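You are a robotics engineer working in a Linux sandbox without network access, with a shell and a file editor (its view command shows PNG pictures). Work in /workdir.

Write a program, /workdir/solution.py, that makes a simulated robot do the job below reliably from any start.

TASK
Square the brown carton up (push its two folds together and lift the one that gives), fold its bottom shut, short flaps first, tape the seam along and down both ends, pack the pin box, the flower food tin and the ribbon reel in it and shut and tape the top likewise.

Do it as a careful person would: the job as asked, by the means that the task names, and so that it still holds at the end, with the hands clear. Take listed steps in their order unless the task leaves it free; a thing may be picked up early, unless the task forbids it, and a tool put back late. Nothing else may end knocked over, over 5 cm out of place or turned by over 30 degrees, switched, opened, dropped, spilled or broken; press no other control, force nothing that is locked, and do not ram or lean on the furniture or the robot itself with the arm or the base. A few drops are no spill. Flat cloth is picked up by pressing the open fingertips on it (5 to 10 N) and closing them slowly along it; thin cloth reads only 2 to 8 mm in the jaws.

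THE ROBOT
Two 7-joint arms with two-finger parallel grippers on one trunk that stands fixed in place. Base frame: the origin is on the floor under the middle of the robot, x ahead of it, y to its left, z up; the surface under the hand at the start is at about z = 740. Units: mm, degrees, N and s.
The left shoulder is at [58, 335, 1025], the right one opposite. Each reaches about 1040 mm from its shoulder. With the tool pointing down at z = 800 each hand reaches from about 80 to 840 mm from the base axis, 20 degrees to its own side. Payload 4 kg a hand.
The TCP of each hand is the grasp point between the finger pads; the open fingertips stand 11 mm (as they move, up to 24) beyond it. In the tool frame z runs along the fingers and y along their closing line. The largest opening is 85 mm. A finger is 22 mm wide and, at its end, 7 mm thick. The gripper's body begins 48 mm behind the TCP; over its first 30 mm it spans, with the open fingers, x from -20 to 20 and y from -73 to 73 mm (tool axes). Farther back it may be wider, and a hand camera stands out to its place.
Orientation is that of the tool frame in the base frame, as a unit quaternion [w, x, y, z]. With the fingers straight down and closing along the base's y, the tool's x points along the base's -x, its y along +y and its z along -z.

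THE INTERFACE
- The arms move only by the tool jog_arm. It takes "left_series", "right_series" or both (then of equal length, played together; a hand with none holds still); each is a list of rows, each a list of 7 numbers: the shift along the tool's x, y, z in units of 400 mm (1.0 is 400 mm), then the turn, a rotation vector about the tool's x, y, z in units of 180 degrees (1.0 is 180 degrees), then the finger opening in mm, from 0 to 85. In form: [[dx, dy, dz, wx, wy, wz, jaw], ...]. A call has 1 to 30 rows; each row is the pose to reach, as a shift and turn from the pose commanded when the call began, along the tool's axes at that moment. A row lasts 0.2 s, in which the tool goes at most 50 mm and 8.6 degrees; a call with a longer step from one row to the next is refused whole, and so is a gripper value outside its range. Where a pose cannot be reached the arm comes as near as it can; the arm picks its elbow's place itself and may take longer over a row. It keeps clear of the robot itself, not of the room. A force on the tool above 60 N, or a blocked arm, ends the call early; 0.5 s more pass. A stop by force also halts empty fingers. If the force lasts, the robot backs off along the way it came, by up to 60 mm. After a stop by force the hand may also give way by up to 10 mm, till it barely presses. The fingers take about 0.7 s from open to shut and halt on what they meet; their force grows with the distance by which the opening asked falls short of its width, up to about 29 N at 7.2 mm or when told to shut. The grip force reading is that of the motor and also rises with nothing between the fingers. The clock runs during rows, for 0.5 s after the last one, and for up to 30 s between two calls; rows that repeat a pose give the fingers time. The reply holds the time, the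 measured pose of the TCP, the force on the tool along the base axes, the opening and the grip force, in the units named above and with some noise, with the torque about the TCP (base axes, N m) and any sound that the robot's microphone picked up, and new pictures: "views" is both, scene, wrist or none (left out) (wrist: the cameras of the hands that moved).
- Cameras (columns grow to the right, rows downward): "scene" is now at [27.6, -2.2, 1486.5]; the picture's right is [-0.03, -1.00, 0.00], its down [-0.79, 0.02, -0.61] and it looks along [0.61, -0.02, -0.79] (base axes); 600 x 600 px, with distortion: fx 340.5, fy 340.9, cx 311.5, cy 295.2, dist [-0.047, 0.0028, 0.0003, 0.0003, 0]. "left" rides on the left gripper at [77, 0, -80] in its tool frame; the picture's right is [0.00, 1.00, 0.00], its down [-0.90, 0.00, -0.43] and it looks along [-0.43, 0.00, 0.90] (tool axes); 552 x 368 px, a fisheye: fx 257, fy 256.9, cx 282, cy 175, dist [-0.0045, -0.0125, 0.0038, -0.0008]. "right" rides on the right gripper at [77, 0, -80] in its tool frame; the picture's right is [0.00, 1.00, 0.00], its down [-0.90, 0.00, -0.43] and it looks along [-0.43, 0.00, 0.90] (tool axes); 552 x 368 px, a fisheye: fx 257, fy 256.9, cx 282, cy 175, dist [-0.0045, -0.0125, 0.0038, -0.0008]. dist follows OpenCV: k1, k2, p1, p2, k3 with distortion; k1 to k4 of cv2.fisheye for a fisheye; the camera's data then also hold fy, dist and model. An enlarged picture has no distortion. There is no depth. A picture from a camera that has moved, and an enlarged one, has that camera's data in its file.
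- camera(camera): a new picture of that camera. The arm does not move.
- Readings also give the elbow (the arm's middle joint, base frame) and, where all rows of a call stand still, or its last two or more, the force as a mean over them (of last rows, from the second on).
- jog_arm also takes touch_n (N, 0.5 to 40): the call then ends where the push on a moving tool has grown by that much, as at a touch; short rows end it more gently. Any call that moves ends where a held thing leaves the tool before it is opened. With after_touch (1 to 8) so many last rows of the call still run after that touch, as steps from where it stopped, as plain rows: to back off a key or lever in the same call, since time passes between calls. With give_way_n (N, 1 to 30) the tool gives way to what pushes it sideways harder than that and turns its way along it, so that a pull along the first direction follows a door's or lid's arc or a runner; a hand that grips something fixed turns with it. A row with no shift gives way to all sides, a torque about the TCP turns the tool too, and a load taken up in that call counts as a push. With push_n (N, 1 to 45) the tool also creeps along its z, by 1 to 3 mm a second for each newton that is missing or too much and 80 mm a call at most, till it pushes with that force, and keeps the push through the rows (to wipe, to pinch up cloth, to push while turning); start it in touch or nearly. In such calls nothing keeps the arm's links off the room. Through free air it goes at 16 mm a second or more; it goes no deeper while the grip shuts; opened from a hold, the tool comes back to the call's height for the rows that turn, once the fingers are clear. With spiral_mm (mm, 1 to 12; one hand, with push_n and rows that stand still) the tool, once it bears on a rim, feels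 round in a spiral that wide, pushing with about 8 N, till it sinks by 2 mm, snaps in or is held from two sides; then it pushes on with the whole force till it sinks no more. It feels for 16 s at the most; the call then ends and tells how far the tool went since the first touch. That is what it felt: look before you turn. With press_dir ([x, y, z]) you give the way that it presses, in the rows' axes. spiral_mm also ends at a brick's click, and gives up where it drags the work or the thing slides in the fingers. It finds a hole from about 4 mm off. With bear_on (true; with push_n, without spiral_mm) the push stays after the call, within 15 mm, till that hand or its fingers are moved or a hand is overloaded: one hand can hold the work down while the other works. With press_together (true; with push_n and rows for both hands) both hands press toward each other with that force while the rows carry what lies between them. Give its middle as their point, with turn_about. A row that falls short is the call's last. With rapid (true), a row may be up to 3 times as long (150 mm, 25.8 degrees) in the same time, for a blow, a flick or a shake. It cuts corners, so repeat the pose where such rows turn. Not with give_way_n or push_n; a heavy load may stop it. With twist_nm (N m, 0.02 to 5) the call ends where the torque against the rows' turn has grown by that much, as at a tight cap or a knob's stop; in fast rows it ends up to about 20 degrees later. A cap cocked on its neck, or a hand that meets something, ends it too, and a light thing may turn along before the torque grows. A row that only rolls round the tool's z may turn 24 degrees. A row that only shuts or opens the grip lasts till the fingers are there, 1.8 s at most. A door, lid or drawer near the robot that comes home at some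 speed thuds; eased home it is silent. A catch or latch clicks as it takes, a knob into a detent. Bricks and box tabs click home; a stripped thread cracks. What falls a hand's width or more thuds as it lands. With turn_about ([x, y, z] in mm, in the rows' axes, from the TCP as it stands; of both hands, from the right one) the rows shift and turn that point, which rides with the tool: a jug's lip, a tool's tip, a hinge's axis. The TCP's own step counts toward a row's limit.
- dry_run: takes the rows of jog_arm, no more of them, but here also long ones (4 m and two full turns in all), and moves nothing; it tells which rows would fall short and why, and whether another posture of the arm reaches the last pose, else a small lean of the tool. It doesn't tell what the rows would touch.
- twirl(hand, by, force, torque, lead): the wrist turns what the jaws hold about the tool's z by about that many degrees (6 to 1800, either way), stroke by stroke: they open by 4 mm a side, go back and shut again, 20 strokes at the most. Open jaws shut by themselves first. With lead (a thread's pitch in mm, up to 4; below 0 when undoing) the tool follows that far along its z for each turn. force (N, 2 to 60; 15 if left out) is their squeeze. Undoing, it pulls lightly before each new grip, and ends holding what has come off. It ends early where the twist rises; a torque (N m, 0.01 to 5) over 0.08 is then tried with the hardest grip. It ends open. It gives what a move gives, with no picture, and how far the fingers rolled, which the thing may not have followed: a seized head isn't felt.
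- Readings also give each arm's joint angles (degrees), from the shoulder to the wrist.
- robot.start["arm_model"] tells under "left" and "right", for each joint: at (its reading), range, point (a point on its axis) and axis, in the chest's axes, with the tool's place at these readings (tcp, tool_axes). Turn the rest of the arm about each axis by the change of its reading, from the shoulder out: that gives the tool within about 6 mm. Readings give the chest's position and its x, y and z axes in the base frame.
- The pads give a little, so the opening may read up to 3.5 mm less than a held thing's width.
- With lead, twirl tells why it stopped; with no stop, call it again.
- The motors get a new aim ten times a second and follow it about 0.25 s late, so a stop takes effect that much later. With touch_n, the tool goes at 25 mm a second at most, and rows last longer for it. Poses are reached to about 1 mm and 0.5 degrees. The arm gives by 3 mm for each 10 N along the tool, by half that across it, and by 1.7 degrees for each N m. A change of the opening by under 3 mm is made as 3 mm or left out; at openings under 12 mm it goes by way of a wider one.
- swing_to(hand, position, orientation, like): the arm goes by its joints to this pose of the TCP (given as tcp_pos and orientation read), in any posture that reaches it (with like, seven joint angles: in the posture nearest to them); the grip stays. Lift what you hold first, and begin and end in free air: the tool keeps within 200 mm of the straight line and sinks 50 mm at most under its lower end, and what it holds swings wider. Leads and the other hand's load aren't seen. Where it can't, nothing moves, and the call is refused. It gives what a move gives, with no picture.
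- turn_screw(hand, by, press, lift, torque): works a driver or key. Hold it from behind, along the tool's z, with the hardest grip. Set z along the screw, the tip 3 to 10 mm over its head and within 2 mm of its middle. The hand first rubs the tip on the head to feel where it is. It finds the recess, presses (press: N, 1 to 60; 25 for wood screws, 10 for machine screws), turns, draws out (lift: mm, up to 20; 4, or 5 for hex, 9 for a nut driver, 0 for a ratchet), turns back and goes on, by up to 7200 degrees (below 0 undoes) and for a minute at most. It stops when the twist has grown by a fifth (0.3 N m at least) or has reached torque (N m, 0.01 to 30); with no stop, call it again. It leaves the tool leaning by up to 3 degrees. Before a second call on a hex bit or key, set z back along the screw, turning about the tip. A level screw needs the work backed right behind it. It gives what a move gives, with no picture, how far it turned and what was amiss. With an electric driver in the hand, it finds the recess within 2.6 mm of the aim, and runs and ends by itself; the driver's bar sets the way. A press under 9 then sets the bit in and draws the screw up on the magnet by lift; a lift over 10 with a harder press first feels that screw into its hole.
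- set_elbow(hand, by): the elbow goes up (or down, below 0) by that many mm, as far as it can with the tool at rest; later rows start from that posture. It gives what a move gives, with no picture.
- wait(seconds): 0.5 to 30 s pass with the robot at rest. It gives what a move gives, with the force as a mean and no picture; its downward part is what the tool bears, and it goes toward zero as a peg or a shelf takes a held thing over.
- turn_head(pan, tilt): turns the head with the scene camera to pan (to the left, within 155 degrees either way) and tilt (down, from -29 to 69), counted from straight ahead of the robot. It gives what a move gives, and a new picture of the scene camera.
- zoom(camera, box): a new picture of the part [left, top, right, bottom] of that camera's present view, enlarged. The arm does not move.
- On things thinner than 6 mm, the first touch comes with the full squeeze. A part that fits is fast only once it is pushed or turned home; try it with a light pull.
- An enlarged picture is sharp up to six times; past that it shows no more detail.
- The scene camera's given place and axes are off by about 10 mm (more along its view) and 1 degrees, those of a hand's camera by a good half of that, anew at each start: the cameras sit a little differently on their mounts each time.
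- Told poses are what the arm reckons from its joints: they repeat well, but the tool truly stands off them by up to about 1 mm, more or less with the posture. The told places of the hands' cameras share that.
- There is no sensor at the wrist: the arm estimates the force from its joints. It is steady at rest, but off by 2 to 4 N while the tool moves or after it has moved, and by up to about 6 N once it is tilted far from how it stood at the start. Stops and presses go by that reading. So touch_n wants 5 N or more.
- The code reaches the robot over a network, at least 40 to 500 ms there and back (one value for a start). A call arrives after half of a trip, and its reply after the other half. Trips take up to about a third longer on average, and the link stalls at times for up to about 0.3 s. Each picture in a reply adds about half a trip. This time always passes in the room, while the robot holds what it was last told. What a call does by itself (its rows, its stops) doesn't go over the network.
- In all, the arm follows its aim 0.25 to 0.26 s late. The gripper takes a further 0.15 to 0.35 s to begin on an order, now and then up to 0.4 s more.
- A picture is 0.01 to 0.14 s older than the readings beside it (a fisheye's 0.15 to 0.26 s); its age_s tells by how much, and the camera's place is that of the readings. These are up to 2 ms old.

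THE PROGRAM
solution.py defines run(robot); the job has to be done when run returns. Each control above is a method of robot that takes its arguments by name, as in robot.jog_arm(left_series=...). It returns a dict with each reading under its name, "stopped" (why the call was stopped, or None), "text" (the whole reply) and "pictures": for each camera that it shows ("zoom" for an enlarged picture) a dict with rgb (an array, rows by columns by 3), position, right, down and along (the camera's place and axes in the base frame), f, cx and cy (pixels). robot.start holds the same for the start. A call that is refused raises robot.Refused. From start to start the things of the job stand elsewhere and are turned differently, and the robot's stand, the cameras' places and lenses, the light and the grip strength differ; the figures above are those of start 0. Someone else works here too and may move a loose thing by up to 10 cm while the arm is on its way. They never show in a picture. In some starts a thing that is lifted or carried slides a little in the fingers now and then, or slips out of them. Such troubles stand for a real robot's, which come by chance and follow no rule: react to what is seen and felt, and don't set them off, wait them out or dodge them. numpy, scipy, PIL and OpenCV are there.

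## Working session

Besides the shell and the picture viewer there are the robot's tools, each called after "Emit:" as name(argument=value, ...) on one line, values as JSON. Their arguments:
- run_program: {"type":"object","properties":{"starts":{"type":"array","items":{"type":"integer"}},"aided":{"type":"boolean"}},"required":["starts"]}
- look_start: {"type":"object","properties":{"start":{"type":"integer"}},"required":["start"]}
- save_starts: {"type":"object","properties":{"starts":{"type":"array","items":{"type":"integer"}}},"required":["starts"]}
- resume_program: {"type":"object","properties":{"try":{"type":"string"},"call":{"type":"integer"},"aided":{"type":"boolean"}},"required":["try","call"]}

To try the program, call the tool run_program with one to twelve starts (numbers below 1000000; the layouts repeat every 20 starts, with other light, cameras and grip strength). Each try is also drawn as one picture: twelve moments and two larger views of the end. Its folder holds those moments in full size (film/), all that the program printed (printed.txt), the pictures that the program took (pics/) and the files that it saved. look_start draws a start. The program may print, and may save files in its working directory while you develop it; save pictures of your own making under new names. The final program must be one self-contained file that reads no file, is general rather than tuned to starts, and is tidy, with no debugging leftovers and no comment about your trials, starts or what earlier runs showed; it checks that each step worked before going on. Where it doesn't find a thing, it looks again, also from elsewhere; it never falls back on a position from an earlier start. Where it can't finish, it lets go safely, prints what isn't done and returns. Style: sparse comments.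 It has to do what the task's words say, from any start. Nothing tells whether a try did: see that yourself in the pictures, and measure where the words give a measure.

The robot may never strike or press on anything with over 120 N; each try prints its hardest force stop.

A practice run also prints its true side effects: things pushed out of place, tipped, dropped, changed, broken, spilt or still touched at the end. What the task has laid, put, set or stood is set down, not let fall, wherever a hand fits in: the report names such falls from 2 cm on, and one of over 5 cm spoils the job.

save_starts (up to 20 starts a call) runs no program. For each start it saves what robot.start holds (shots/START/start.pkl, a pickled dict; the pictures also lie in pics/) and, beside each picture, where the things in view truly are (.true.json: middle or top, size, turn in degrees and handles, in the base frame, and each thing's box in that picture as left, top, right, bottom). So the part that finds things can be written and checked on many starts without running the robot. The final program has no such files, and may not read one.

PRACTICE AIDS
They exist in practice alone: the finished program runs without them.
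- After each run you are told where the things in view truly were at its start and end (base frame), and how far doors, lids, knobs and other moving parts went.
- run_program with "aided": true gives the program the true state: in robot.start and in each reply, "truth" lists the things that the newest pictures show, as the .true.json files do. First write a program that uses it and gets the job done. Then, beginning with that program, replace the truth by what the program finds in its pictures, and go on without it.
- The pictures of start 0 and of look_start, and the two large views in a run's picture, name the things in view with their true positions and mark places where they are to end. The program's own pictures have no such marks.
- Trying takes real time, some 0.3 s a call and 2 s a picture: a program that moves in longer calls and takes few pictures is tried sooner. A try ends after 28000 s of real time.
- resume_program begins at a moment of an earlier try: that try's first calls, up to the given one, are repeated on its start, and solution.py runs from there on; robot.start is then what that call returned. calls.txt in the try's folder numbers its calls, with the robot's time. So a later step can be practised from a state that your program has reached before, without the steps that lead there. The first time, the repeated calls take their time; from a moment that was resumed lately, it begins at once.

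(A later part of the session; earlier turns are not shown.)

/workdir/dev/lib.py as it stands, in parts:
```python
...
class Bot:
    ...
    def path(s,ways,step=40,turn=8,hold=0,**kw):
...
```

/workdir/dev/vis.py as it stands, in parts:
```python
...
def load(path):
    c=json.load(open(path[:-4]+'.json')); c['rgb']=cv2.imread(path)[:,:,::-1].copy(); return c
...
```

```bash
cd /workdir; python3 - <<'EOF'
import pickle,glob,numpy as np
for f in sorted(glob.glob('shots/*/start.pkl'),key=lambda f:int(f.split('/')[1])):
    d=pickle.load(open(f,'rb'))
    print(f.split('/')[1],np.round(d['left_tcp_pos']),np.round(d['left_joint angles']),np.round(d['right_tcp_pos']),np.round(d['right_joint angles']),d['chest position'])
for f in sorted(glob.glob('runs/062_start*/step_00*.pkl')):
    d=pickle.load(open(f,'rb'))['arms']['reply']
    print(f,np.round(d['left_tcp_pos']),np.round(d['left_joint angles']),np.round(d['right_tcp_pos']),np.round(d['right_joint angles']),d['chest position'])
EOF
ls runs/062_start41/film runs/062_start41/pics | head -30; ls runs/062_start41/v6*
```

```text
0 [ 517.  257. 1040.] [-26.  34. -62.  79.  29.  84. 146.] [ 511. -185. 1038.] [-12.  31. -50.  77.  24.  82. 142.] [0.1, -0.1, 1025.0]
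1 [ 490.  235. 1062.] [ -2.  20. -21.  81.   7.  81. 161.] [ 512. -182. 1026.] [-10.  31. -48.  79.  23.  80. 143.] [0.1, 0.1, 1024.8]
2 [517. 167. 976.] [ -6.  34. -44.  83.  24.  73. 140.] [ 487. -242. 1071.] [-28.  31. -68.  80.  29.  88. 142.] [0.0, 0.2, 1025.0]
3 [ 509.  188. 1040.] [-11.  30. -47.  78.  22.  82. 144.] [ 480. -254. 1016.] [-26.  27. -54.  89.  22.  75. 149.] [-0.1, -0.0, 1024.8]
4 [ 410.  207. 1078.] [-35.  28. -83.  90.  27.  87. 131.] [ 500. -213.  991.] [-16.  30. -49.  87.  24.  73. 144.] [-0.1, 0.3, 1024.9]
5 [526. 135. 994.] [  2.  34. -36.  77.  20.  76. 142.] [ 466. -280. 1068.] [-40.  33. -80.  85.  32.  89. 141.] [0.1, -0.2, 1024.7]
6 [ 468.  275. 1078.] [-28.  21. -52.  83.  16.  84. 156.] [ 454.  -74. 1076.] [ 23.  23. -16.  73.   6.  85. 142.] [0.0, -0.1, 1024.9]
7 [ 518.  166. 1040.] [ -3.  30. -39.  75.  18.  82. 145.] [ 494. -226. 1013.] [-24.  33. -63.  86.  30.  79. 139.] [-0.1, 0.0, 1024.8]
8 [ 507.  196. 1022.] [-12.  30. -47.  81.  22.  78. 144.] [ 470. -272. 1045.] [-39.  36. -81.  88.  36.  86. 137.] [0.1, 0.0, 1024.9]
9 [ 470.  274. 1053.] [-32.  24. -59.  87.  21.  81. 152.] [ 431. -160. 1058.] [ -7.  19. -44.  87.  13.  79. 143.] [-0.2, 0.0, 1024.7]
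10 [ 453.  300. 1080.] [-44.  28. -77.  86.  28.  88. 148.] [ 455.  -59. 1007.] [ 21.  27. -22.  81.  10.  74. 137.] [-0.1, 0.0, 1024.8]
11 [ 506.  197. 1055.] [ -9.  27. -41.  77.  17.  83. 148.] [ 474. -267. 1013.] [-37.  39. -81.  91.  39.  84. 134.] [0.1, 0.2, 1024.8]
12 [ 520.  158. 1034.] [  4.  28. -26.  75.  12.  80. 150.] [ 480. -256. 1062.] [-33.  33. -75.  83.  32.  88. 140.] [-0.0, 0.1, 1025.0]
13 [ 513.  179. 1017.] [ -8.  30. -43.  80.  21.  78. 144.] [ 426. -173. 1080.] [-12.  18. -48.  86.  13.  82. 144.] [-0.0, -0.1, 1024.7]
14 [ 428.  168. 1070.] [ -1.  16. -33.  87.   8.  80. 148.] [ 508. -194.  983.] [-14.  33. -51.  85.  26.  74. 140.] [0.1, -0.2, 1024.8]
15 [ 510.  187. 1042.] [ -7.  28. -40.  77.  18.  81. 147.] [ 496. -222. 1006.] [-21.  31. -56.  86.  26.  76. 143.] [-0.0, -0.1, 1024.7]
16 [502. 207. 999.] [-11.  28. -41.  86.  19.  73. 148.] [ 494. -228. 1002.] [-22.  31. -56.  88.  26.  76. 143.] [-0.2, -0.2, 1024.9]
17 [ 434.  151. 1071.] [ -1.  18. -36.  84.  11.  82. 144.] [ 486. -245. 1066.] [-30.  32. -72.  81.  31.  88. 140.] [0.0, -0.0, 1024.9]
18 [ 524.  344. 1014.] [  36.   32.   64.   85.  -29.   80. -152.] [ 530. -119. 1020.] [  3.  34. -39.  71.  21.  81. 140.] [-0.0, -0.1, 1024.8]
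19 [ 522.  153. 1018.] [ -2.  32. -39.  76.  20.  79. 143.] [ 503. -206. 1050.] [-15.  29. -50.  78.  22.  83. 146.] [0.2, 0.0, 1024.8]
runs/062_start41/film:
00_0s.png
01_46s.png
02_74s.png
03_113s.png
04_170s.png
05_213s.png
06_296s.png
07_368s.png
08_511s.png
09_710s.png
10_789s.png
11_876s.png

runs/062_start41/pics:
000_left.json
000_left.png
000_right.json
000_right.png
000_scene.json
000_scene.png
001_scene.json
001_scene.png
003_zoom.json
003_zoom.png
006_zoom.json
006_zoom.png
008_zoom.json
008_zoom.png
011_zoom.json
runs/062_start41/v60_carton.jpg
runs/062_start41/v61_tape_gun.jpg
runs/062_start41/v63_carton.jpg
runs/062_start41/v64_tape_gun.jpg
runs/062_start41/v65_tape_gun.jpg
runs/062_start41/v67_carton.jpg
runs/062_start41/v68_tape_gun.jpg
runs/062_start41/v69_tape_gun.jpgTraceback (most recent call last):
  File "<stdin>", line 6, in <module>
ModuleNotFoundError: No module named 'prog'
```

```bash
cd /workdir; cat dev/joints.py; cat dev/mont.py; sed -n 1,60p dev/iktest.py
```

```text
import re,glob,sys,collections,numpy as np,pickle
m=pickle.load(open('/workdir/shots/0/start.pkl','rb'))['arm_model']
rng=m['left']['range']
low=collections.defaultdict(list)
for pat in sys.argv[1:]:
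  for f in glob.glob('/workdir/runs/%s*/moves.txt'%pat):
    for l in open(f):
        who=re.sub(r':\d+','',l.split()[1])
        for h,q in re.findall(r'\| ([lr])\d+ \[.*?q\[(.*?)\]',l):
            low[who,h].append(np.array(q.split(),float))
for k,v in low.items():
    v=np.array(v); o=[]
    if v[:,5].min()<25: o.append('q6min %d'%v[:,5].min())
    if v[:,3].min()<30: o.append('q4min %d'%v[:,3].min())
    if v[:,1].min()<8: o.append('q2min %d'%v[:,1].min())
    for j in range(7):
        if v[:,j].min()<rng[j][0]+8: o.append('q%d lo %d'%(j+1,v[:,j].min()))
        if v[:,j].max()>rng[j][1]-8: o.append('q%d hi %d'%(j+1,v[:,j].max()))
    if o: print(k,len(v),o)
import sys,cv2,numpy as np
def mont(files,cols,w,out='/workdir/m.png',label=True):
    ims=[]
    for f in files:
        im=cv2.imread(f) if isinstance(f,str) else f
        im=cv2.resize(im,(w,int(im.shape[0]*w/im.shape[1])),interpolation=cv2.INTER_AREA if im.shape[1]>w else cv2.INTER_CUBIC)
        if label and isinstance(f,str): cv2.putText(im,f.split('/')[-1][:-4],(3,13),0,.45,(0,255,255),1)
        ims.append(im)
    rows=[]
    for i in range(0,len(ims),cols):
        r=ims[i:i+cols]; H=max(x.shape[0] for x in r)
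        r=[np.pad(x,((0,H-x.shape[0]),(0,0),(0,0))) for x in r]; r+=[np.zeros_like(r[0])]*(cols-len(r))
        rows.append(np.hstack(r))
    cv2.imwrite(out,np.vstack(rows))
if __name__=='__main__': mont(sys.argv[3:],int(sys.argv[1]),int(sys.argv[2]))
import sys; sys.path.insert(0,'dev')
from lib import *
d=pickle.load(open('shots/2/start.pkl','rb'))
arms={h:Arm(d['arm_model'][h]) for h in HANDS}
def follow(h,poses,q=None,verbose=True):
    a=arms[h]; q=a.at.copy() if q is None else q; p0,R0,_,_=a.fk(q); out=[]
    for p,R in poses:
        m=int(max(np.linalg.norm(p-p0)/30,angle(R0,R)/8))+1; worst=0
        for w in ramp((p0,R0,0),(p,R,0),m):
            q,e=a.ik(w[0],w[1],q,n=6,center=0.05); q,e=a.ik(w[0],w[1],q,n=10); worst=max(worst,e)
        p0,R0=p,R; out.append((q.copy(),worst))
        if verbose: print(h,q.round().astype(int),round(worst,1),a.fk(q)[2][3].round().astype(int),a.fk(q)[2][5].round().astype(int))
    return out
if __name__=='__main__':
    for yaw in (-90,-115,-143):
      u=rot(Z,yaw)@X; f=np.cross(Z,u); G=A(520,-130,880); print(yaw)
      for h,s in (('left',-1),('right',1)):
        ps=[(A(500,-s*250,1000),down(-s*90))]
        for ph in (-60,-15,40):
            e=Z*cos(ph)+f*sin(ph); R=frame(-s*u*cos(40)-e*sin(40),x=e)
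            ps.append((G+s*u*103.5-R@A(11,0,ext(60)),R))
        follow(h,ps)
```

```bash
cd /workdir; python3 - <<'EOF'
import sys; sys.path.insert(0,'dev')
import pickle,glob,numpy as np
for f in sorted(glob.glob('runs/0[4-6]*_start*/step_00*.pkl')):
    try: d=pickle.load(open(f,'rb'))['arms']['reply']
    except Exception as e: print(f,e); continue
    print(f[5:18],np.round(d['left_tcp_pos']),np.round(d['left_joint angles']),np.round(d['right_tcp_pos']),np.round(d['right_joint angles']))
EOF
cat dev/lib.py | sed -n 1,200p | grep -n "class Arm" -A40
```

```text
041_start0/st [ 517.  257. 1040.] [-26.  34. -62.  79.  29.  84. 146.] [ 511. -185. 1038.] [-12.  31. -50.  77.  24.  82. 142.]
041_start13/s [ 513.  179. 1017.] [ -8.  30. -43.  80.  21.  78. 144.] [ 426. -173. 1080.] [-12.  18. -48.  86.  13.  82. 144.]
041_start16/s [502. 207. 999.] [-11.  28. -41.  86.  19.  73. 148.] [ 494. -228. 1002.] [-22.  31. -56.  88.  26.  76. 143.]
044_start1/st [ 490.  235. 1062.] [ -2.  20. -21.  81.   7.  81. 161.] [ 512. -182. 1026.] [-10.  31. -48.  79.  23.  80. 143.]
044_start13/s [ 513.  179. 1017.] [ -8.  30. -43.  80.  21.  78. 144.] [ 426. -173. 1080.] [-12.  18. -48.  86.  13.  82. 144.]
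044_start16/s [502. 207. 999.] [-11.  28. -41.  86.  19.  73. 148.] [ 494. -228. 1002.] [-22.  31. -56.  88.  26.  76. 143.]
044_start19/s [ 522.  153. 1018.] [ -2.  32. -39.  76.  20.  79. 143.] [ 503. -206. 1050.] [-15.  29. -50.  78.  22.  83. 146.]
044_start5/st [526. 135. 994.] [  2.  34. -36.  77.  20.  76. 142.] [ 466. -280. 1068.] [-40.  33. -80.  85.  32.  89. 141.]
044_start9/st [ 470.  274. 1053.] [-32.  24. -59.  87.  21.  81. 152.] [ 431. -160. 1058.] [ -7.  19. -44.  87.  13.  79. 143.]
045_start16/s [502. 207. 999.] [-11.  28. -41.  86.  19.  73. 148.] [ 494. -228. 1002.] [-22.  31. -56.  88.  26.  76. 143.]
045_start4/st [ 410.  207. 1078.] [-35.  28. -83.  90.  27.  87. 131.] [ 500. -213.  991.] [-16.  30. -49.  87.  24.  73. 144.]
045_start5/st [526. 135. 994.] [  2.  34. -36.  77.  20.  76. 142.] [ 466. -280. 1068.] [-40.  33. -80.  85.  32.  89. 141.]
045_start7/st [ 518.  166. 1040.] [ -3.  30. -39.  75.  18.  82. 145.] [ 494. -226. 1013.] [-24.  33. -63.  86.  30.  79. 139.]
045_start9/st [ 470.  274. 1053.] [-32.  24. -59.  87.  21.  81. 152.] [ 431. -160. 1058.] [ -7.  19. -44.  87.  13.  79. 143.]
048_start10/s [ 453.  300. 1080.] [-44.  28. -77.  86.  28.  88. 148.] [ 455.  -59. 1007.] [ 21.  27. -22.  81.  10.  74. 137.]
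048_start11/s [ 506.  197. 1055.] [ -9.  27. -41.  77.  17.  83. 148.] [ 474. -267. 1013.] [-37.  39. -81.  91.  39.  84. 134.]
048_start2/st [517. 167. 976.] [ -6.  34. -44.  83.  24.  73. 140.] [ 487. -242. 1071.] [-28.  31. -68.  80.  29.  88. 142.]
048_start3/st [ 509.  188. 1040.] [-11.  30. -47.  78.  22.  82. 144.] [ 480. -254. 1016.] [-26.  27. -54.  89.  22.  75. 149.]
048_start6/st [ 468.  275. 1078.] [-28.  21. -52.  83.  16.  84. 156.] [ 454.  -74. 1076.] [ 23.  23. -16.  73.   6.  85. 142.]
048_start8/st [ 507.  196. 1022.] [-12.  30. -47.  81.  22.  78. 144.] [ 470. -272. 1045.] [-39.  36. -81.  88.  36.  86. 137.]
052_start24/s [ 482.  251. 1037.] [ -9.  20. -28.  87.   9.  76. 161.] [ 522. -153.  992.] [  0.  32. -34.  79.  18.  74. 144.]
052_start38/s [ 490.  236. 1060.] [-28.  33. -70.  81.  31.  87. 140.] [ 525. -141. 1017.] [  1.  32. -38.  74.  20.  79. 143.]
061_start2/st [517. 167. 976.] [ -6.  34. -44.  83.  24.  73. 140.] [ 487. -242. 1071.] [-28.  31. -68.  80.  29.  88. 142.]
061_start24/s [ 482.  251. 1037.] [ -9.  20. -28.  87.   9.  76. 161.] [ 522. -153.  992.] [  0.  32. -34.  79.  18.  74. 144.]
062_start24/s [ 482.  251. 1037.] [ -9.  20. -28.  87.   9.  76. 161.] [ 522. -153.  992.] [  0.  32. -34.  79.  18.  74. 144.]
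062_start41/s [500. 214. 990.] [-10.  27. -38.  88.  17.  71. 150.] [ 483. -250.  987.] [-28.  32. -61.  92.  29.  73. 142.]
062_start45/s [ 517.  168. 1000.] [ -5.  32. -42.  80.  21.  76. 143.] [ 538. -274.  979.] [-26.  38. -57.  83.  32.  76. 147.]
062_start46/s [534. 329. 983.] [  29.   30.   46.   87.  -22.   73. -160.] [ 374.  -40. 1032.] [ 38.  18.  -6.  88.   2.  74. 136.]
062_start49/s [ 501.  212. 1021.] [ -9.  26. -36.  83.  15.  76. 152.] [ 504. -205. 1044.] [-16.  30. -52.  79.  23.  82. 144.]
062_start51/s [ 520.  158. 1040.] [ -0.  30. -36.  74.  17.  82. 146.] [ 502. -209. 1050.] [-15.  28. -50.  79.  22.  83. 146.]
143:class Arm:
144-    def __init__(s,m,chest=A(0,0,1025)):
145-        s.at=np.array(m['at']); s.lim=np.array(m['range']); s.pt=np.array(m['point'])+chest
146-        s.ax=np.array([unit(a) for a in m['axis']]); s.tcp=np.array(m['tcp'])+chest
147-        u,_,vt=np.linalg.svd(np.array(m['tool_axes']).T); s.R0=u@vt
148-    def fk(s,q):
149-        Rs=Rot.from_rotvec(s.ax*np.radians(q-s.at)[:,None]).as_matrix()
150-        R=np.eye(3); t=np.zeros(3); pts=[]; axs=[]
151-        for i in range(7):
152-            pts.append(R@s.pt[i]+t); axs.append(R@s.ax[i])
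153-            t=t+R@(s.pt[i]-Rs[i]@s.pt[i]); R=R@Rs[i]
154-        return R@s.tcp+t,R@s.R0,np.array(pts),np.array(axs)
155-    def ik(s,p,R,q,n=30,center=0.0):
156-        q=np.array(q,float)
157-        for _ in range(n):
158-            p0,R0,pts,axs=s.fk(q)
159-            e=np.r_[(p-p0)/300,Rot.from_matrix(R@R0.T).as_rotvec()]
160-            if np.linalg.norm(e)<1e-3 and not center: break
161-            J=np.vstack([np.cross(axs,p0-pts).T/300,axs.T])
162-            Ji=J.T@np.linalg.inv(J@J.T+1e-3*np.eye(6))
163-            d=Ji@e
164-            if center:
165-                mid=s.lim.mean(1); half=(s.lim[:,1]-s.lim[:,0])/2
166-                d+=center*(np.eye(7)-Ji@J)@(-((q-mid)/half)**5)
167-            d=np.degrees(d); d*=min(1,15/max(1e-9,abs(d).max()))
168-            q=np.clip(q+d,s.lim[:,0],s.lim[:,1])
169-        p0,R0,_,_=s.fk(q)
170-        return q,np.linalg.norm(p-p0)+3*angle(R,R0)
171-def ext(w): return 11+np.sqrt(57.15**2-(w/2-5)**2)-43.1-0.6*(85-w)/85
172-def angles(b):
173-    o=''
174-    for k in ('right wall','back wall','left wall','left bottom flap','right bottom flap','front bottom flap','back bottom flap','left top flap','right top flap','front top flap','back top flap'):
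175-        if k in b.truth: o+=' '+''.join(w[0] for w in k.split())+'=%d'%b.truth[k]['now']
176-    for k in ('brown carton','inside'):
177-        if k in b.truth: t=b.truth[k]; o+=f" {k[:3]}:{t.get('centre',t.get('top'))} y{t['yaw']} t{t.get('tilt')}"
178-    return o
179-def extra(r):
180-    return ' // '.join(l for l in r['text'].split('\n') if not l.startswith(('time','left_','right_','chest','head','left joints','right joints','truth')))
181-def snap(b,P=None,half=110,tag=''):
182-    b.truth={}
183-    if P is None: b.cam('scene')
```

```bash
cd /workdir; python3 dev/mont.py 2 520 runs/062_start41/film/10_789s.png runs/062_start41/v65_tape_gun.jpg
```

```text
(no output)
```

View /workdir/m.png

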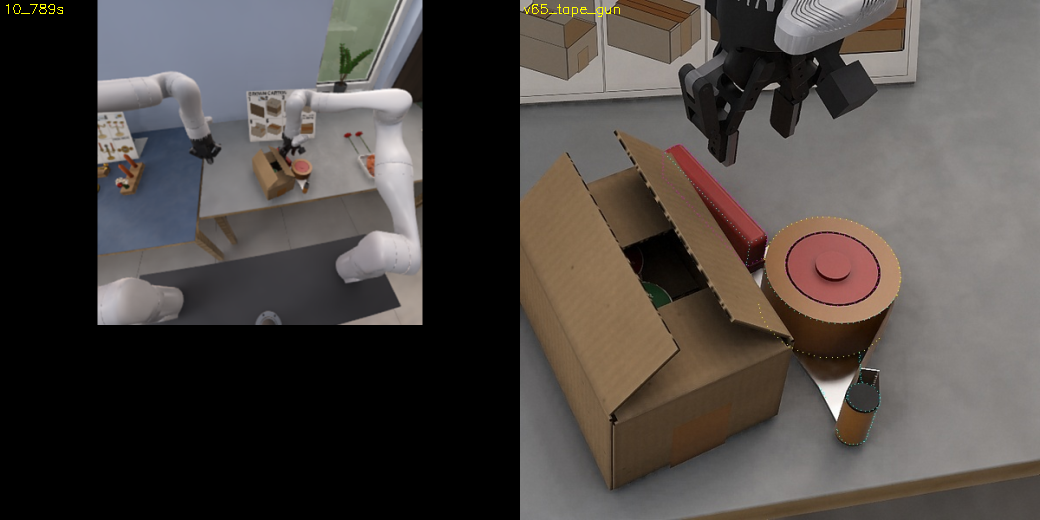

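```bash
cd /workdir; grep -l "left the tool" runs/*/moves.txt | while read f; do echo "== $f"; grep -n "left the tool" $f | cut -c1-110 | head -6; done 2>/dev/null | head -120; cat runs/062_start51/printed.txt; ls runs/062_start51 | grep -v -E "^(z|v)[0-9]" 
```

```text
== runs/038_start0/moves.txt
19:[88.5] square:956>open_up:906 | l30 [460 106 760] F[1.7 2.3 1.8] M[-13 15 1] w70.3 q[-12 50 -36 117 10 10 -
21:[93.6] square:956>open_up:908 | r13 [504 -240 839] F[-2.6 -2.4 1.2] M[22 -22 -10] w69.6 q[-14 38 -24 102 -1
27:[113.5] square:958>bend_over:942 | l7 [455 152 832] F[0.9 0. 1.8] M[4 5 12] w70.3 q[-25 41 -45 117 7 22 -11
== runs/038_start13/moves.txt
33:[139.2] square:956>open_up:906 | l30 [496 59 760] F[2. 0.2 2. ] M[32 33 -18] w69.2 q[-10 58 -44 102 24 25 -
35:[144.0] square:956>open_up:908 | r13 [475 -273 856] F[-1.4 -1.3 0.4] M[32 -16 9] w68.8 q[-23 33 -28 109 -1 
41:[164.1] square:958>bend_over:942 | l7 [498 95 814] F[-0.6 -0.8 0.4] M[14 -13 7] w69.2 q[-19 53 -50 103 20 3
== runs/038_start3/moves.txt
21:[97.5] square:956>open_up:908 | r13 [546 -309 869] F[-0.3 -0.7 1.7] M[-18 -2 21] w70.0 q[-16 35 -13 96 -10 
== runs/039_start0/moves.txt
19:[65.4] square:957>open_up:911 | l29 [463 106 760] F[1.5 1.2 1.1] M[24 17 -4] w70.3 q[-13 51 -37 116 9 12 -1
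21:[69.2] square:957>open_up:913 | r12 [503 -227 855] F[-2.3 -2. 1.3] M[7 -11 -17] w70.0 q[-13 36 -24 101 -2 4
27:[86.7] square:959>bend_over:943 | r12 [490 -105 890] F[-1.2 -2.6 3.8] M[-14 -13 -37] w54.8 q[-21 42 -46 101
31:[97.1] square:959>bend_over:946 | r11 [479 -24 878] F[-0.9 -0.7 1.7] M[9 -11 -10] w54.4 q[22 40 -24 85 17 5
113:[316.8] lay_tape:1248>leave_lid:1213 | l10 [481 -128 975] F[-0.8 -1.2 1.3] M[18 -7 16] w54.8 q[28 61 -79 6
== runs/039_start16/moves.txt
25:[75.9] <genexpr>:909>push_folds:900 | l15 [496 10 758] F[2.1 2.2 -0.2] M[-21 48 -6] w70.3 q[16 53 -28 89 22
== runs/041_start0/moves.txt
19:[65.0] square:994>open_up:948 | l29 [458 105 760] F[-0.6 0.8 1.9] M[25 5 16] w70.3 q[-6 48 -32 115 10 14 -1
21:[70.2] square:994>open_up:950 | r12 [491 -231 852] F[-1.4 -0.8 2.3] M[0 -1 -2] w70.0 q[-14 35 -24 104 -3 43
27:[87.7] square:996>bend_over:980 | r12 [479 -105 888] F[-1.6 -4.1 2.6] M[21 -8 -46] w54.4 q[-23 42 -47 104 -
31:[98.8] square:996>bend_over:983 | r11 [470 -22 876] F[-2. -0.5 1.6] M[8 -15 -18] w54.4 q[24 39 -22 87 16 58
44:[139.9] square:996>bend_over:983 | r11 [472 -36 875] F[-0.9 -1.3 0.3] M[16 8 -26] w54.0 q[31 37 -8 88 5 56 
110:[301.1] lay_tape:1298>leave_lid:1250 | l10 [481 -127 972] F[-1.6 0.4 0.4] M[6 -12 -1] w55.9 q[27 61 -81 61
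== runs/041_start16/moves.txt
11:[42.1] set_down:1182>fly:597 | l4 [494 225 839] F[2.1 -0.6 -2.1] M[16 34 -3] w32.3 q[8 31 -16 112 32 35 -77
== runs/043_start0/moves.txt
28:[298.7] lay_tape:1291>leave_lid:1247 | l10 [481 -127 972] F[-2.8 0.8 1.1] M[3 -30 12] w55.9 q[27 61 -80 61 
43:[347.5] lay_tape:1301>leave_lid:1247 | l10 [540 -111 973] F[1. 0.4 1.7] M[6 21 -2] w55.9 q[12 45 -44 70 17 
183:[688.2] lay_tape:1291>leave_lid:1247 | l10 [482 -128 904] F[-0.9 0.2 1.4] M[7 -5 -3] w55.9 q[27 63 -72 67 
198:[736.5] lay_tape:1301>leave_lid:1247 | l10 [540 -114 903] F[0.7 0.2 2.5] M[3 -4 1] w55.9 q[16 47 -35 77 12
== runs/044_start1/moves.txt
20:[76.6] square:1016>open_up:972 | r12 [492 -308 864] F[0.8 0.9 -0.1] M[-22 34 5] w70.0 q[-20 32 -18 104 -8 4
26:[95.1] square:1018>bend_over:1002 | r12 [494 -196 894] F[1.2 -1.5 3.4] M[-22 43 14] w53.7 q[-22 34 -35 104 
30:[106.0] square:1018>bend_over:1005 | r11 [496 -115 880] F[2.7 -1.1 1. ] M[32 39 2] w54.8 q[15 35 -18 92 13 
114:[334.2] lay_tape:1313>leave_lid:1269 | l10 [481 -128 972] F[0. -0.2 -0.2] M[26 -4 -15] w56.1 q[28 62 -82 6
129:[382.9] lay_tape:1323>leave_lid:1269 | l10 [540 -110 973] F[0.2 -1.5 0.3] M[23 11 -2] w56.1 q[11 46 -47 71
268:[720.2] lay_tape:1313>leave_lid:1269 | l10 [482 -127 904] F[0.2 -0.1 0.9] M[8 20 -10] w55.7 q[27 63 -72 66
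== runs/044_start13/moves.txt
40:[127.0] square:1016>open_up:972 | r12 [537 -221 863] F[-2. -0.7 0.8] M[25 -26 15] w68.8 q[-11 37 -22 97 -3 
46:[147.0] square:1018>bend_over:1002 | r12 [547 -104 899] F[-1.5 -3. 2.8] M[33 -35 8] w55.2 q[-5 39 -33 90 4 
133:[392.4] lay_tape:1313>leave_lid:1269 | l10 [457 -128 971] F[1.5 -1.6 1.2] M[7 -2 9] w55.6 q[28 60 -79 64 7
298:[843.6] lay_tape:1313>leave_lid:1269 | l10 [454 -128 903] F[0.9 -0.4 1.1] M[-5 15 -18] w55.6 q[28 60 -68 7
== runs/044_start16/moves.txt
44:[112.2] <genexpr>:968>push_folds:959 | l15 [515 110 758] F[0.7 2.7 -0.1] M[7 21 -15] w69.9 q[2 52 -33 96 32
47:[122.4] square:1016>open_up:972 | r12 [527 -219 858] F[-0.7 -0.2 1. ] M[-11 0 41] w69.9 q[-8 36 -18 97 -7 4
53:[140.1] square:1018>bend_over:1002 | r12 [522 -98 892] F[-1.3 -1. 1.3] M[-12 0 20] w54.8 q[-10 39 -34 96 -6
57:[150.4] square:1018>bend_over:1005 | r11 [518 -15 877] F[-0.2 2.2 2.7] M[-15 -5 35] w54.8 q[26 43 -16 77 12
144:[380.1] lay_tape:1313>leave_lid:1269 | l10 [442 -128 972] F[1.2 0.4 -2.9] M[-12 19 20] w55.2 q[28 58 -78 6
301:[769.2] lay_tape:1313>leave_lid:1269 | l10 [440 -128 903] F[-0.1 -0.7 -1.4] M[-26 12 10] w55.2 q[28 61 -72
== runs/044_start19/moves.txt
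27:[104.5] square:1016>open_up:972 | r12 [530 -296 862] F[-1. 1. -0.1] M[-17 13 7] w69.8 q[-18 35 -19 99 -6 46
33:[123.8] square:1018>bend_over:1002 | r12 [543 -182 890] F[-1. -0.4 1. ] M[-27 9 -11] w55.8 q[-24 40 -38 98 
37:[135.7] square:1018>bend_over:1005 | r11 [553 -99 880] F[-0.1 0.6 -0.3] M[-15 24 1] w55.8 q[16 42 -17 79 13
47:[170.5] square:1018>bend_over:1002 | r12 [544 -200 886] F[0.3 1. 1. ] M[8 -6 -8] w54.2 q[-24 40 -28 98 -24 
51:[182.5] square:1018>bend_over:1005 | r11 [551 -117 874] F[0.1 0.5 0.6] M[-10 15 -7] w54.2 q[20 40 -5 82 4 5
124:[385.8] lay_tape:1313>leave_lid:1269 | l10 [484 -127 973] F[-0.1 -0.6 1.8] M[-2 -6 16] w55.4 q[28 61 -79 6
== runs/044_start5/moves.txt
20:[71.4] square:1016>open_up:972 | r12 [553 -319 865] F[-0.4 1.3 -1.7] M[-21 20 15] w69.9 q[-23 41 -25 90 2 5
26:[90.6] square:1018>bend_over:1002 | r12 [547 -206 894] F[-0.1 0.2 -0.4] M[-9 -8 -3] w55.3 q[-28 45 -46 91 7
39:[133.1] square:1018>bend_over:1002 | r12 [543 -170 887] F[0.6 -1. -0.7] M[16 27 -8] w54.3 q[-26 46 -41 93 -
43:[143.7] square:1018>bend_over:1005 | r11 [537 -86 877] F[0.3 1. -0.4] M[-21 -13 -19] w54.0 q[16 41 -19 81 1
112:[324.2] lay_tape:1313>leave_lid:1269 | l10 [476 -127 972] F[0. 0.4 2.1] M[5 6 13] w56.0 q[28 61 -80 61 75 
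274:[744.6] lay_tape:1313>leave_lid:1269 | l10 [481 -125 904] F[-0.3 -2.4 1.9] M[37 6 38] w56.4 q[40 48 -30 69
== runs/044_start9/moves.txt
33:[95.7] square:1016>open_up:972 | r12 [469 -226 872] F[-1.5 1.8 -0.3] M[-32 -25 0] w69.9 q[-13 29 -22 109 -6
39:[113.7] square:1018>bend_over:1002 | r12 [475 -124 890] F[-1.7 0. 0.9] M[-11 -30 -1] w54.4 q[-19 35 -39 109
== runs/045_start16/moves.txt
45:[114.8] square:1027>open_up:982 | l29 [511 110 758] F[1.4 2.5 1.4] M[-1 42 4] w69.9 q[-2 52 -35 99 32 35 -1
47:[122.4] square:1027>open_up:984 | r12 [529 -222 854] F[-0.5 -0.2 0.8] M[-8 6 38] w69.9 q[-8 37 -18 97 -6 46
56:[151.9] square:1029>bend_over:1017 | r11 [517 -15 870] F[-0.2 0.8 0.8] M[-28 5 48] w65.9 q[25 44 -17 77 13 
== runs/045_start4/moves.txt
20:[80.6] square:1027>open_up:984 | r12 [465 -264 865] F[0. 1.5 1.5] M[-16 22 29] w60.7 q[-16 29 -20 111 -9 40
== runs/045_start5/moves.txt
20:[69.3] square:1027>open_up:984 | r12 [553 -319 865] F[0.8 0.6 -0.9] M[-3 17 6] w69.9 q[-23 40 -25 90 1 54 -
== runs/045_start7/moves.txt
18:[76.8] <genexpr>:980>push_folds:971 | l15 [490 18 757] F[-2.6 3.6 2.7] M[8 -56 -28] w70.3 q[19 51 -22 91 18
21:[87.8] square:1027>open_up:984 | r12 [465 -321 848] F[0.4 0.8 -1.5] M[-7 11 -2] w69.3 q[-24 31 -19 111 -9 4
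29:[118.3] square:1029>bend_over:1015 | r20 [483 -98 859] F[-0.4 0. -0.1] M[0 -10 0] w68.3 q[19 36 -15 95 11 5
== runs/045_start9/moves.txt
32:[94.3] square:1027>open_up:982 | l29 [482 85 759] F[0.4 3.5 -0.2] M[25 1 -8] w71.0 q[0 49 -30 104 14 26 -12
42:[128.1] square:1029>bend_over:1017 | r11 [480 -39 870] F[0.3 2. 2.2] M[-25 10 5] w67.7 q[26 38 -14 88 10 55
== runs/046_start5/moves.txt
15:[103.7] | r3 [545 -200 893] F[0.5 -0.8 2.3] M[-1 27 9] w68.8 q[-9 39 -34 88 18 58 -24] !! stopped in row 2 
== runs/047_start5/moves.txt
11:[104.1] bend_over:1024 | r11 [540 -137 853] F[1.4 -0.6 0.8] M[-4 42 -7] w80.4 q[-17 47 -43 93 9 45 -16] !! 
== runs/048_start10/moves.txt
19:[76.0] square:1048>open_up:996 | l29 [510 119 761] F[-0.1 1.6 -0.7] M[27 -12 -14] w70.3 q[-8 51 -31 102 5 2
21:[81.3] square:1048>open_up:998 | r12 [495 -210 862] F[-0.2 -0.2 -0.5] M[4 -14 7] w70.3 q[-11 33 -24 105 -3 
94:[294.2] lay_tape:1348>leave_lid:1303 | l10 [482 -128 973] F[-0.9 -0.8 0.1] M[15 -18 10] w55.9 q[27 62 -82 6
180:[527.0] carry:1424>fly:623 | l5 [523 41 822] F[-0.2 -0.1 -0.6] M[6 1 -4] w0.0 q[8 51 -49 94 58 54 -79] !! 
== runs/048_start11/moves.txt
20:[74.0] square:1048>open_up:998 | r12 [577 -290 867] F[0.6 0.8 -0.8] M[-42 22 5] w70.4 q[-22 43 -29 86 6 55 
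29:[105.5] square:1050>bend_over:1038 | r11 [573 -111 853] F[0.8 1. -0.7] M[-17 18 15] w80.6 q[-14 51 -45 87 1
95:[281.8] lay_tape:1348>leave_lid:1303 | l10 [485 -124 974] F[-0.5 0.4 0.3] M[-22 -14 -1] w56.3 q[26 60 -78 6
110:[332.5] lay_tape:1358>leave_lid:1303 | l10 [542 -109 972] F[0.3 0.3 0.4] M[-12 9 -22] w56.3 q[14 44 -40 69
== runs/048_start2/moves.txt
13:[63.0] square:1048>open_up:998 | r12 [541 -266 887] F[0. -0.2 1.4] M[-29 18 0] w68.8 q[-12 33 -15 96 -9 50 
22:[97.8] square:1050>bend_over:1038 | r11 [564 -121 851] F[-0.6 -1.4 2.3] M[12 8 -14] w79.5 q[-5 42 -25 94 -9
91:[287.6] lay_tape:1348>leave_lid:1303 | l10 [481 -128 972] F[1.1 -0.4 -0.2] M[-3 23 -8] w55.2 q[30 53 -62 62
250:[722.8] lay_tape:1348>leave_lid:1303 | l10 [480 -127 904] F[1. 0. 0.1] M[2 24 -6] w55.2 q[29 58 -61 68 63 
== runs/048_start3/moves.txt
19:[69.5] square:1048>open_up:996 | l29 [585 -2 758] F[-0.7 1.7 0.9] M[15 -4 -14] w70.4 q[21 58 -14 70 6 49 -1
21:[77.5] square:1048>open_up:998 | r12 [560 -333 853] F[-0.3 -1.4 0.2] M[4 -12 8] w70.0 q[-19 40 -14 91 -8 51
96:[279.4] lay_tape:1348>leave_lid:1303 | l10 [483 -124 973] F[-0.9 0. 1.2] M[-2 -1 -18] w55.2 q[28 55 -66 62 
255:[684.6] lay_tape:1348>leave_lid:1303 | l10 [478 -127 904] F[-0.3 -2.3 0.2] M[46 -7 -9] w55.2 q[27 62 -70 6
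== runs/048_start6/moves.txt
20:[73.2] square:1048>open_up:998 | r12 [483 -220 865] F[-1. -1.1 -1. ] M[16 -25 -7] w69.9 q[-16 34 -29 105 1 
29:[103.9] square:1050>bend_over:1038 | r11 [474 -38 853] F[1. 0.2 3.2] M[10 7 -2] w80.7 q[-3 42 -38 102 5 34 
95:[272.6] lay_tape:1348>leave_lid:1303 | l10 [482 -127 972] F[-2. -0.5 -2. ] M[-2 -48 4] w56.4 q[27 61 -80 61
110:[323.0] lay_tape:1358>leave_lid:1303 | l10 [540 -113 973] F[-0.7 -1.8 -2.3] M[1 -6 11] w56.4 q[13 46 -44 6
146:[407.5] pick:1411>grip:631 | l1 [659 216 792] F[0.5 1.1 2.3] M[-44 15 -2] w0.0 q[-17 77 -57 45 29 84 -115]
165:[447.8] pick:1411>grip:631 | l1 [628 212 792] F[0.8 0.7 3.8] M[-21 3 -12] w0.0 q[-8 65 -27 56 5 76 -110] !
== runs/048_start8/moves.txt
13:[62.9] square:1048>open_up:998 | r12 [455 -340 859] F[-0.8 0. 1.4] M[-25 2 16] w70.4 q[-29 29 -22 113 -7 40
22:[97.2] square:1050>bend_over:1038 | r11 [490 -155 854] F[0.3 2.5 0.7] M[-41 11 10] w80.0 q[-14 35 -30 110 -
89:[291.2] lay_tape:1348>leave_lid:1303 | l10 [480 -140 961] F[-0.8 -1.2 0.9] M[22 -2 6] w56.0 q[29 61 -76 60 
104:[345.3] lay_tape:1358>leave_lid:1303 | l10 [538 -112 974] F[1.2 -1.3 -0.3] M[24 -9 -4] w56.0 q[14 44 -40 7
249:[741.3] lay_tape:1348>leave_lid:1303 | l10 [479 -126 904] F[-1.6 -3. 0.4] M[50 -32 2] w56.0 q[28 60 -66 68
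Trying to tape the bottom: it slipped out of the fingers
Trying to tape the top: the tape gun is not where it was
== end t=911.8 real=1632
calls.txt
film
film.png
log.txt
moves.txt
pics
printed.txt
solution.py
step_00_1.2.pkl
step_01_9.9.pkl
step_02_17.3.pkl
step_03_120.0.pkl
step_04_148.3.pkl
step_05_179.6.pkl
step_06_226.7.pkl
step_07_417.8.pkl
step_08_469.3.pkl
step_09_519.0.pkl
step_10_565.2.pkl
step_11_612.0.pkl
step_12_664.5.pkl
step_13_710.8.pkl
step_14_908.4.pkl
step_15_911.8.pkl
```

```bash
cd /workdir; grep -n "== 13" -A22 runs/062_start51/log.txt | cut -c1-220; grep -n "!!" runs/062_start51/log.txt runs/062_start45/log.txt | cut -c1-200
```

```text
83:== 13 tape the top  t=710.8 real=1234
84-   !! [719.9] ('the tape gun is not where it was',) @ attempt:1596 > tape:1448 > take_gun:1293 > grip_gun:1253 > approach:896 > locate:845
85-  [720] z59 0.02 tape gun [ 530.5 -348.5  769. ] yaw -0.8 ERR [-67.5 174.5   0. ] -29.8 FAILED
86-Trying to tape the top: the tape gun is not where it was
87-  [732] z61 1.38 carton [ 505.5 -119.   792.8] yaw -170.0 skew 87 ERR [-0.3  0.3  0.8] [ 0.  -0.   0.2] folds ?/?/?/? 46/88/44/90 
88-  [732] z62 1.17 tape gun [ 598.1 -522.8  769. ] yaw 29.5 ERR [0.1 0.2 0. ] 0.5 
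89-  [751] z63 1.17 tape gun [ 598.1 -522.8  769. ] yaw 29.5 ERR [0.1 0.2 0. ] 0.5 
90-  [785] z64 1.38 carton [ 505.5 -119.   792.8] yaw -170.0 skew 87 ERR [-0.5  0.3  0.8] [ 0.  -0.   0.2] true skew 87 folds 90/89/90/? 46/88/44/90 
91-  [790] z65 0.93 gun in hand [ 40.5 -17.   -6.9] -12.75098415044886 true [ 41.5 -17.7  -6.5] tau -12.7
92-   resync right [11.8  2.5 -0.4] [12.1  1.8] ['tape', 'lay_tape', 'tape_near_end']
93-   resync right [1.  0.7 2.8] [3.1 1.2] ['tape', 'stand_by', 'fly']
94-  [900] z66 1.18 carton [ 506.9 -119.8  792.8] yaw -170.3 skew 87 ERR [-0.2  0.4  0.8] [ 0. -0. -0.] true skew 87 folds 90/89/90/? 90/90/90/90 
95-   folds [90, 90]
96-  [900] z66 1.18 carton [ 506.9 -119.8  792.8] yaw -170.3 skew 87 ERR [-0.2  0.4  0.8] [ 0. -0. -0.] true skew 87 folds 90/89/90/? 90/90/90/90 
97-   tape (-95, 0) True [[7, -13, -61], [4, -15, -63]]
98-   tape (-30, 0) True [[9, -9, -41], [0, -17, -48]]
99-   tape (35, 0) True [[12, -1, -13], [11, -1, -13]]
100-   tape (103.5, -30) True [[10, -4, -22], [10, -5, -22]]
101-  far view z67
102-== 14 take the hands away  t=908.4 real=1629
103-== end t=911.8 real=1632
runs/062_start51/log.txt:33:   !! [249.3] ('it slipped out of the fingers',) @ attempt:1596 > tape:1448 > take_gun:1295 > move:620 > play:594
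runs/062_start51/log.txt:84:   !! [719.9] ('the tape gun is not where it was',) @ attempt:1596 > tape:1448 > take_gun:1293 > grip_gun:1253 > approach:896 > locate:845
runs/062_start45/log.txt:56:   !! [476.3] ('the ribbon reel is not in the fingers',) @ attempt:1596 > pack:1519 > pick:1483
```

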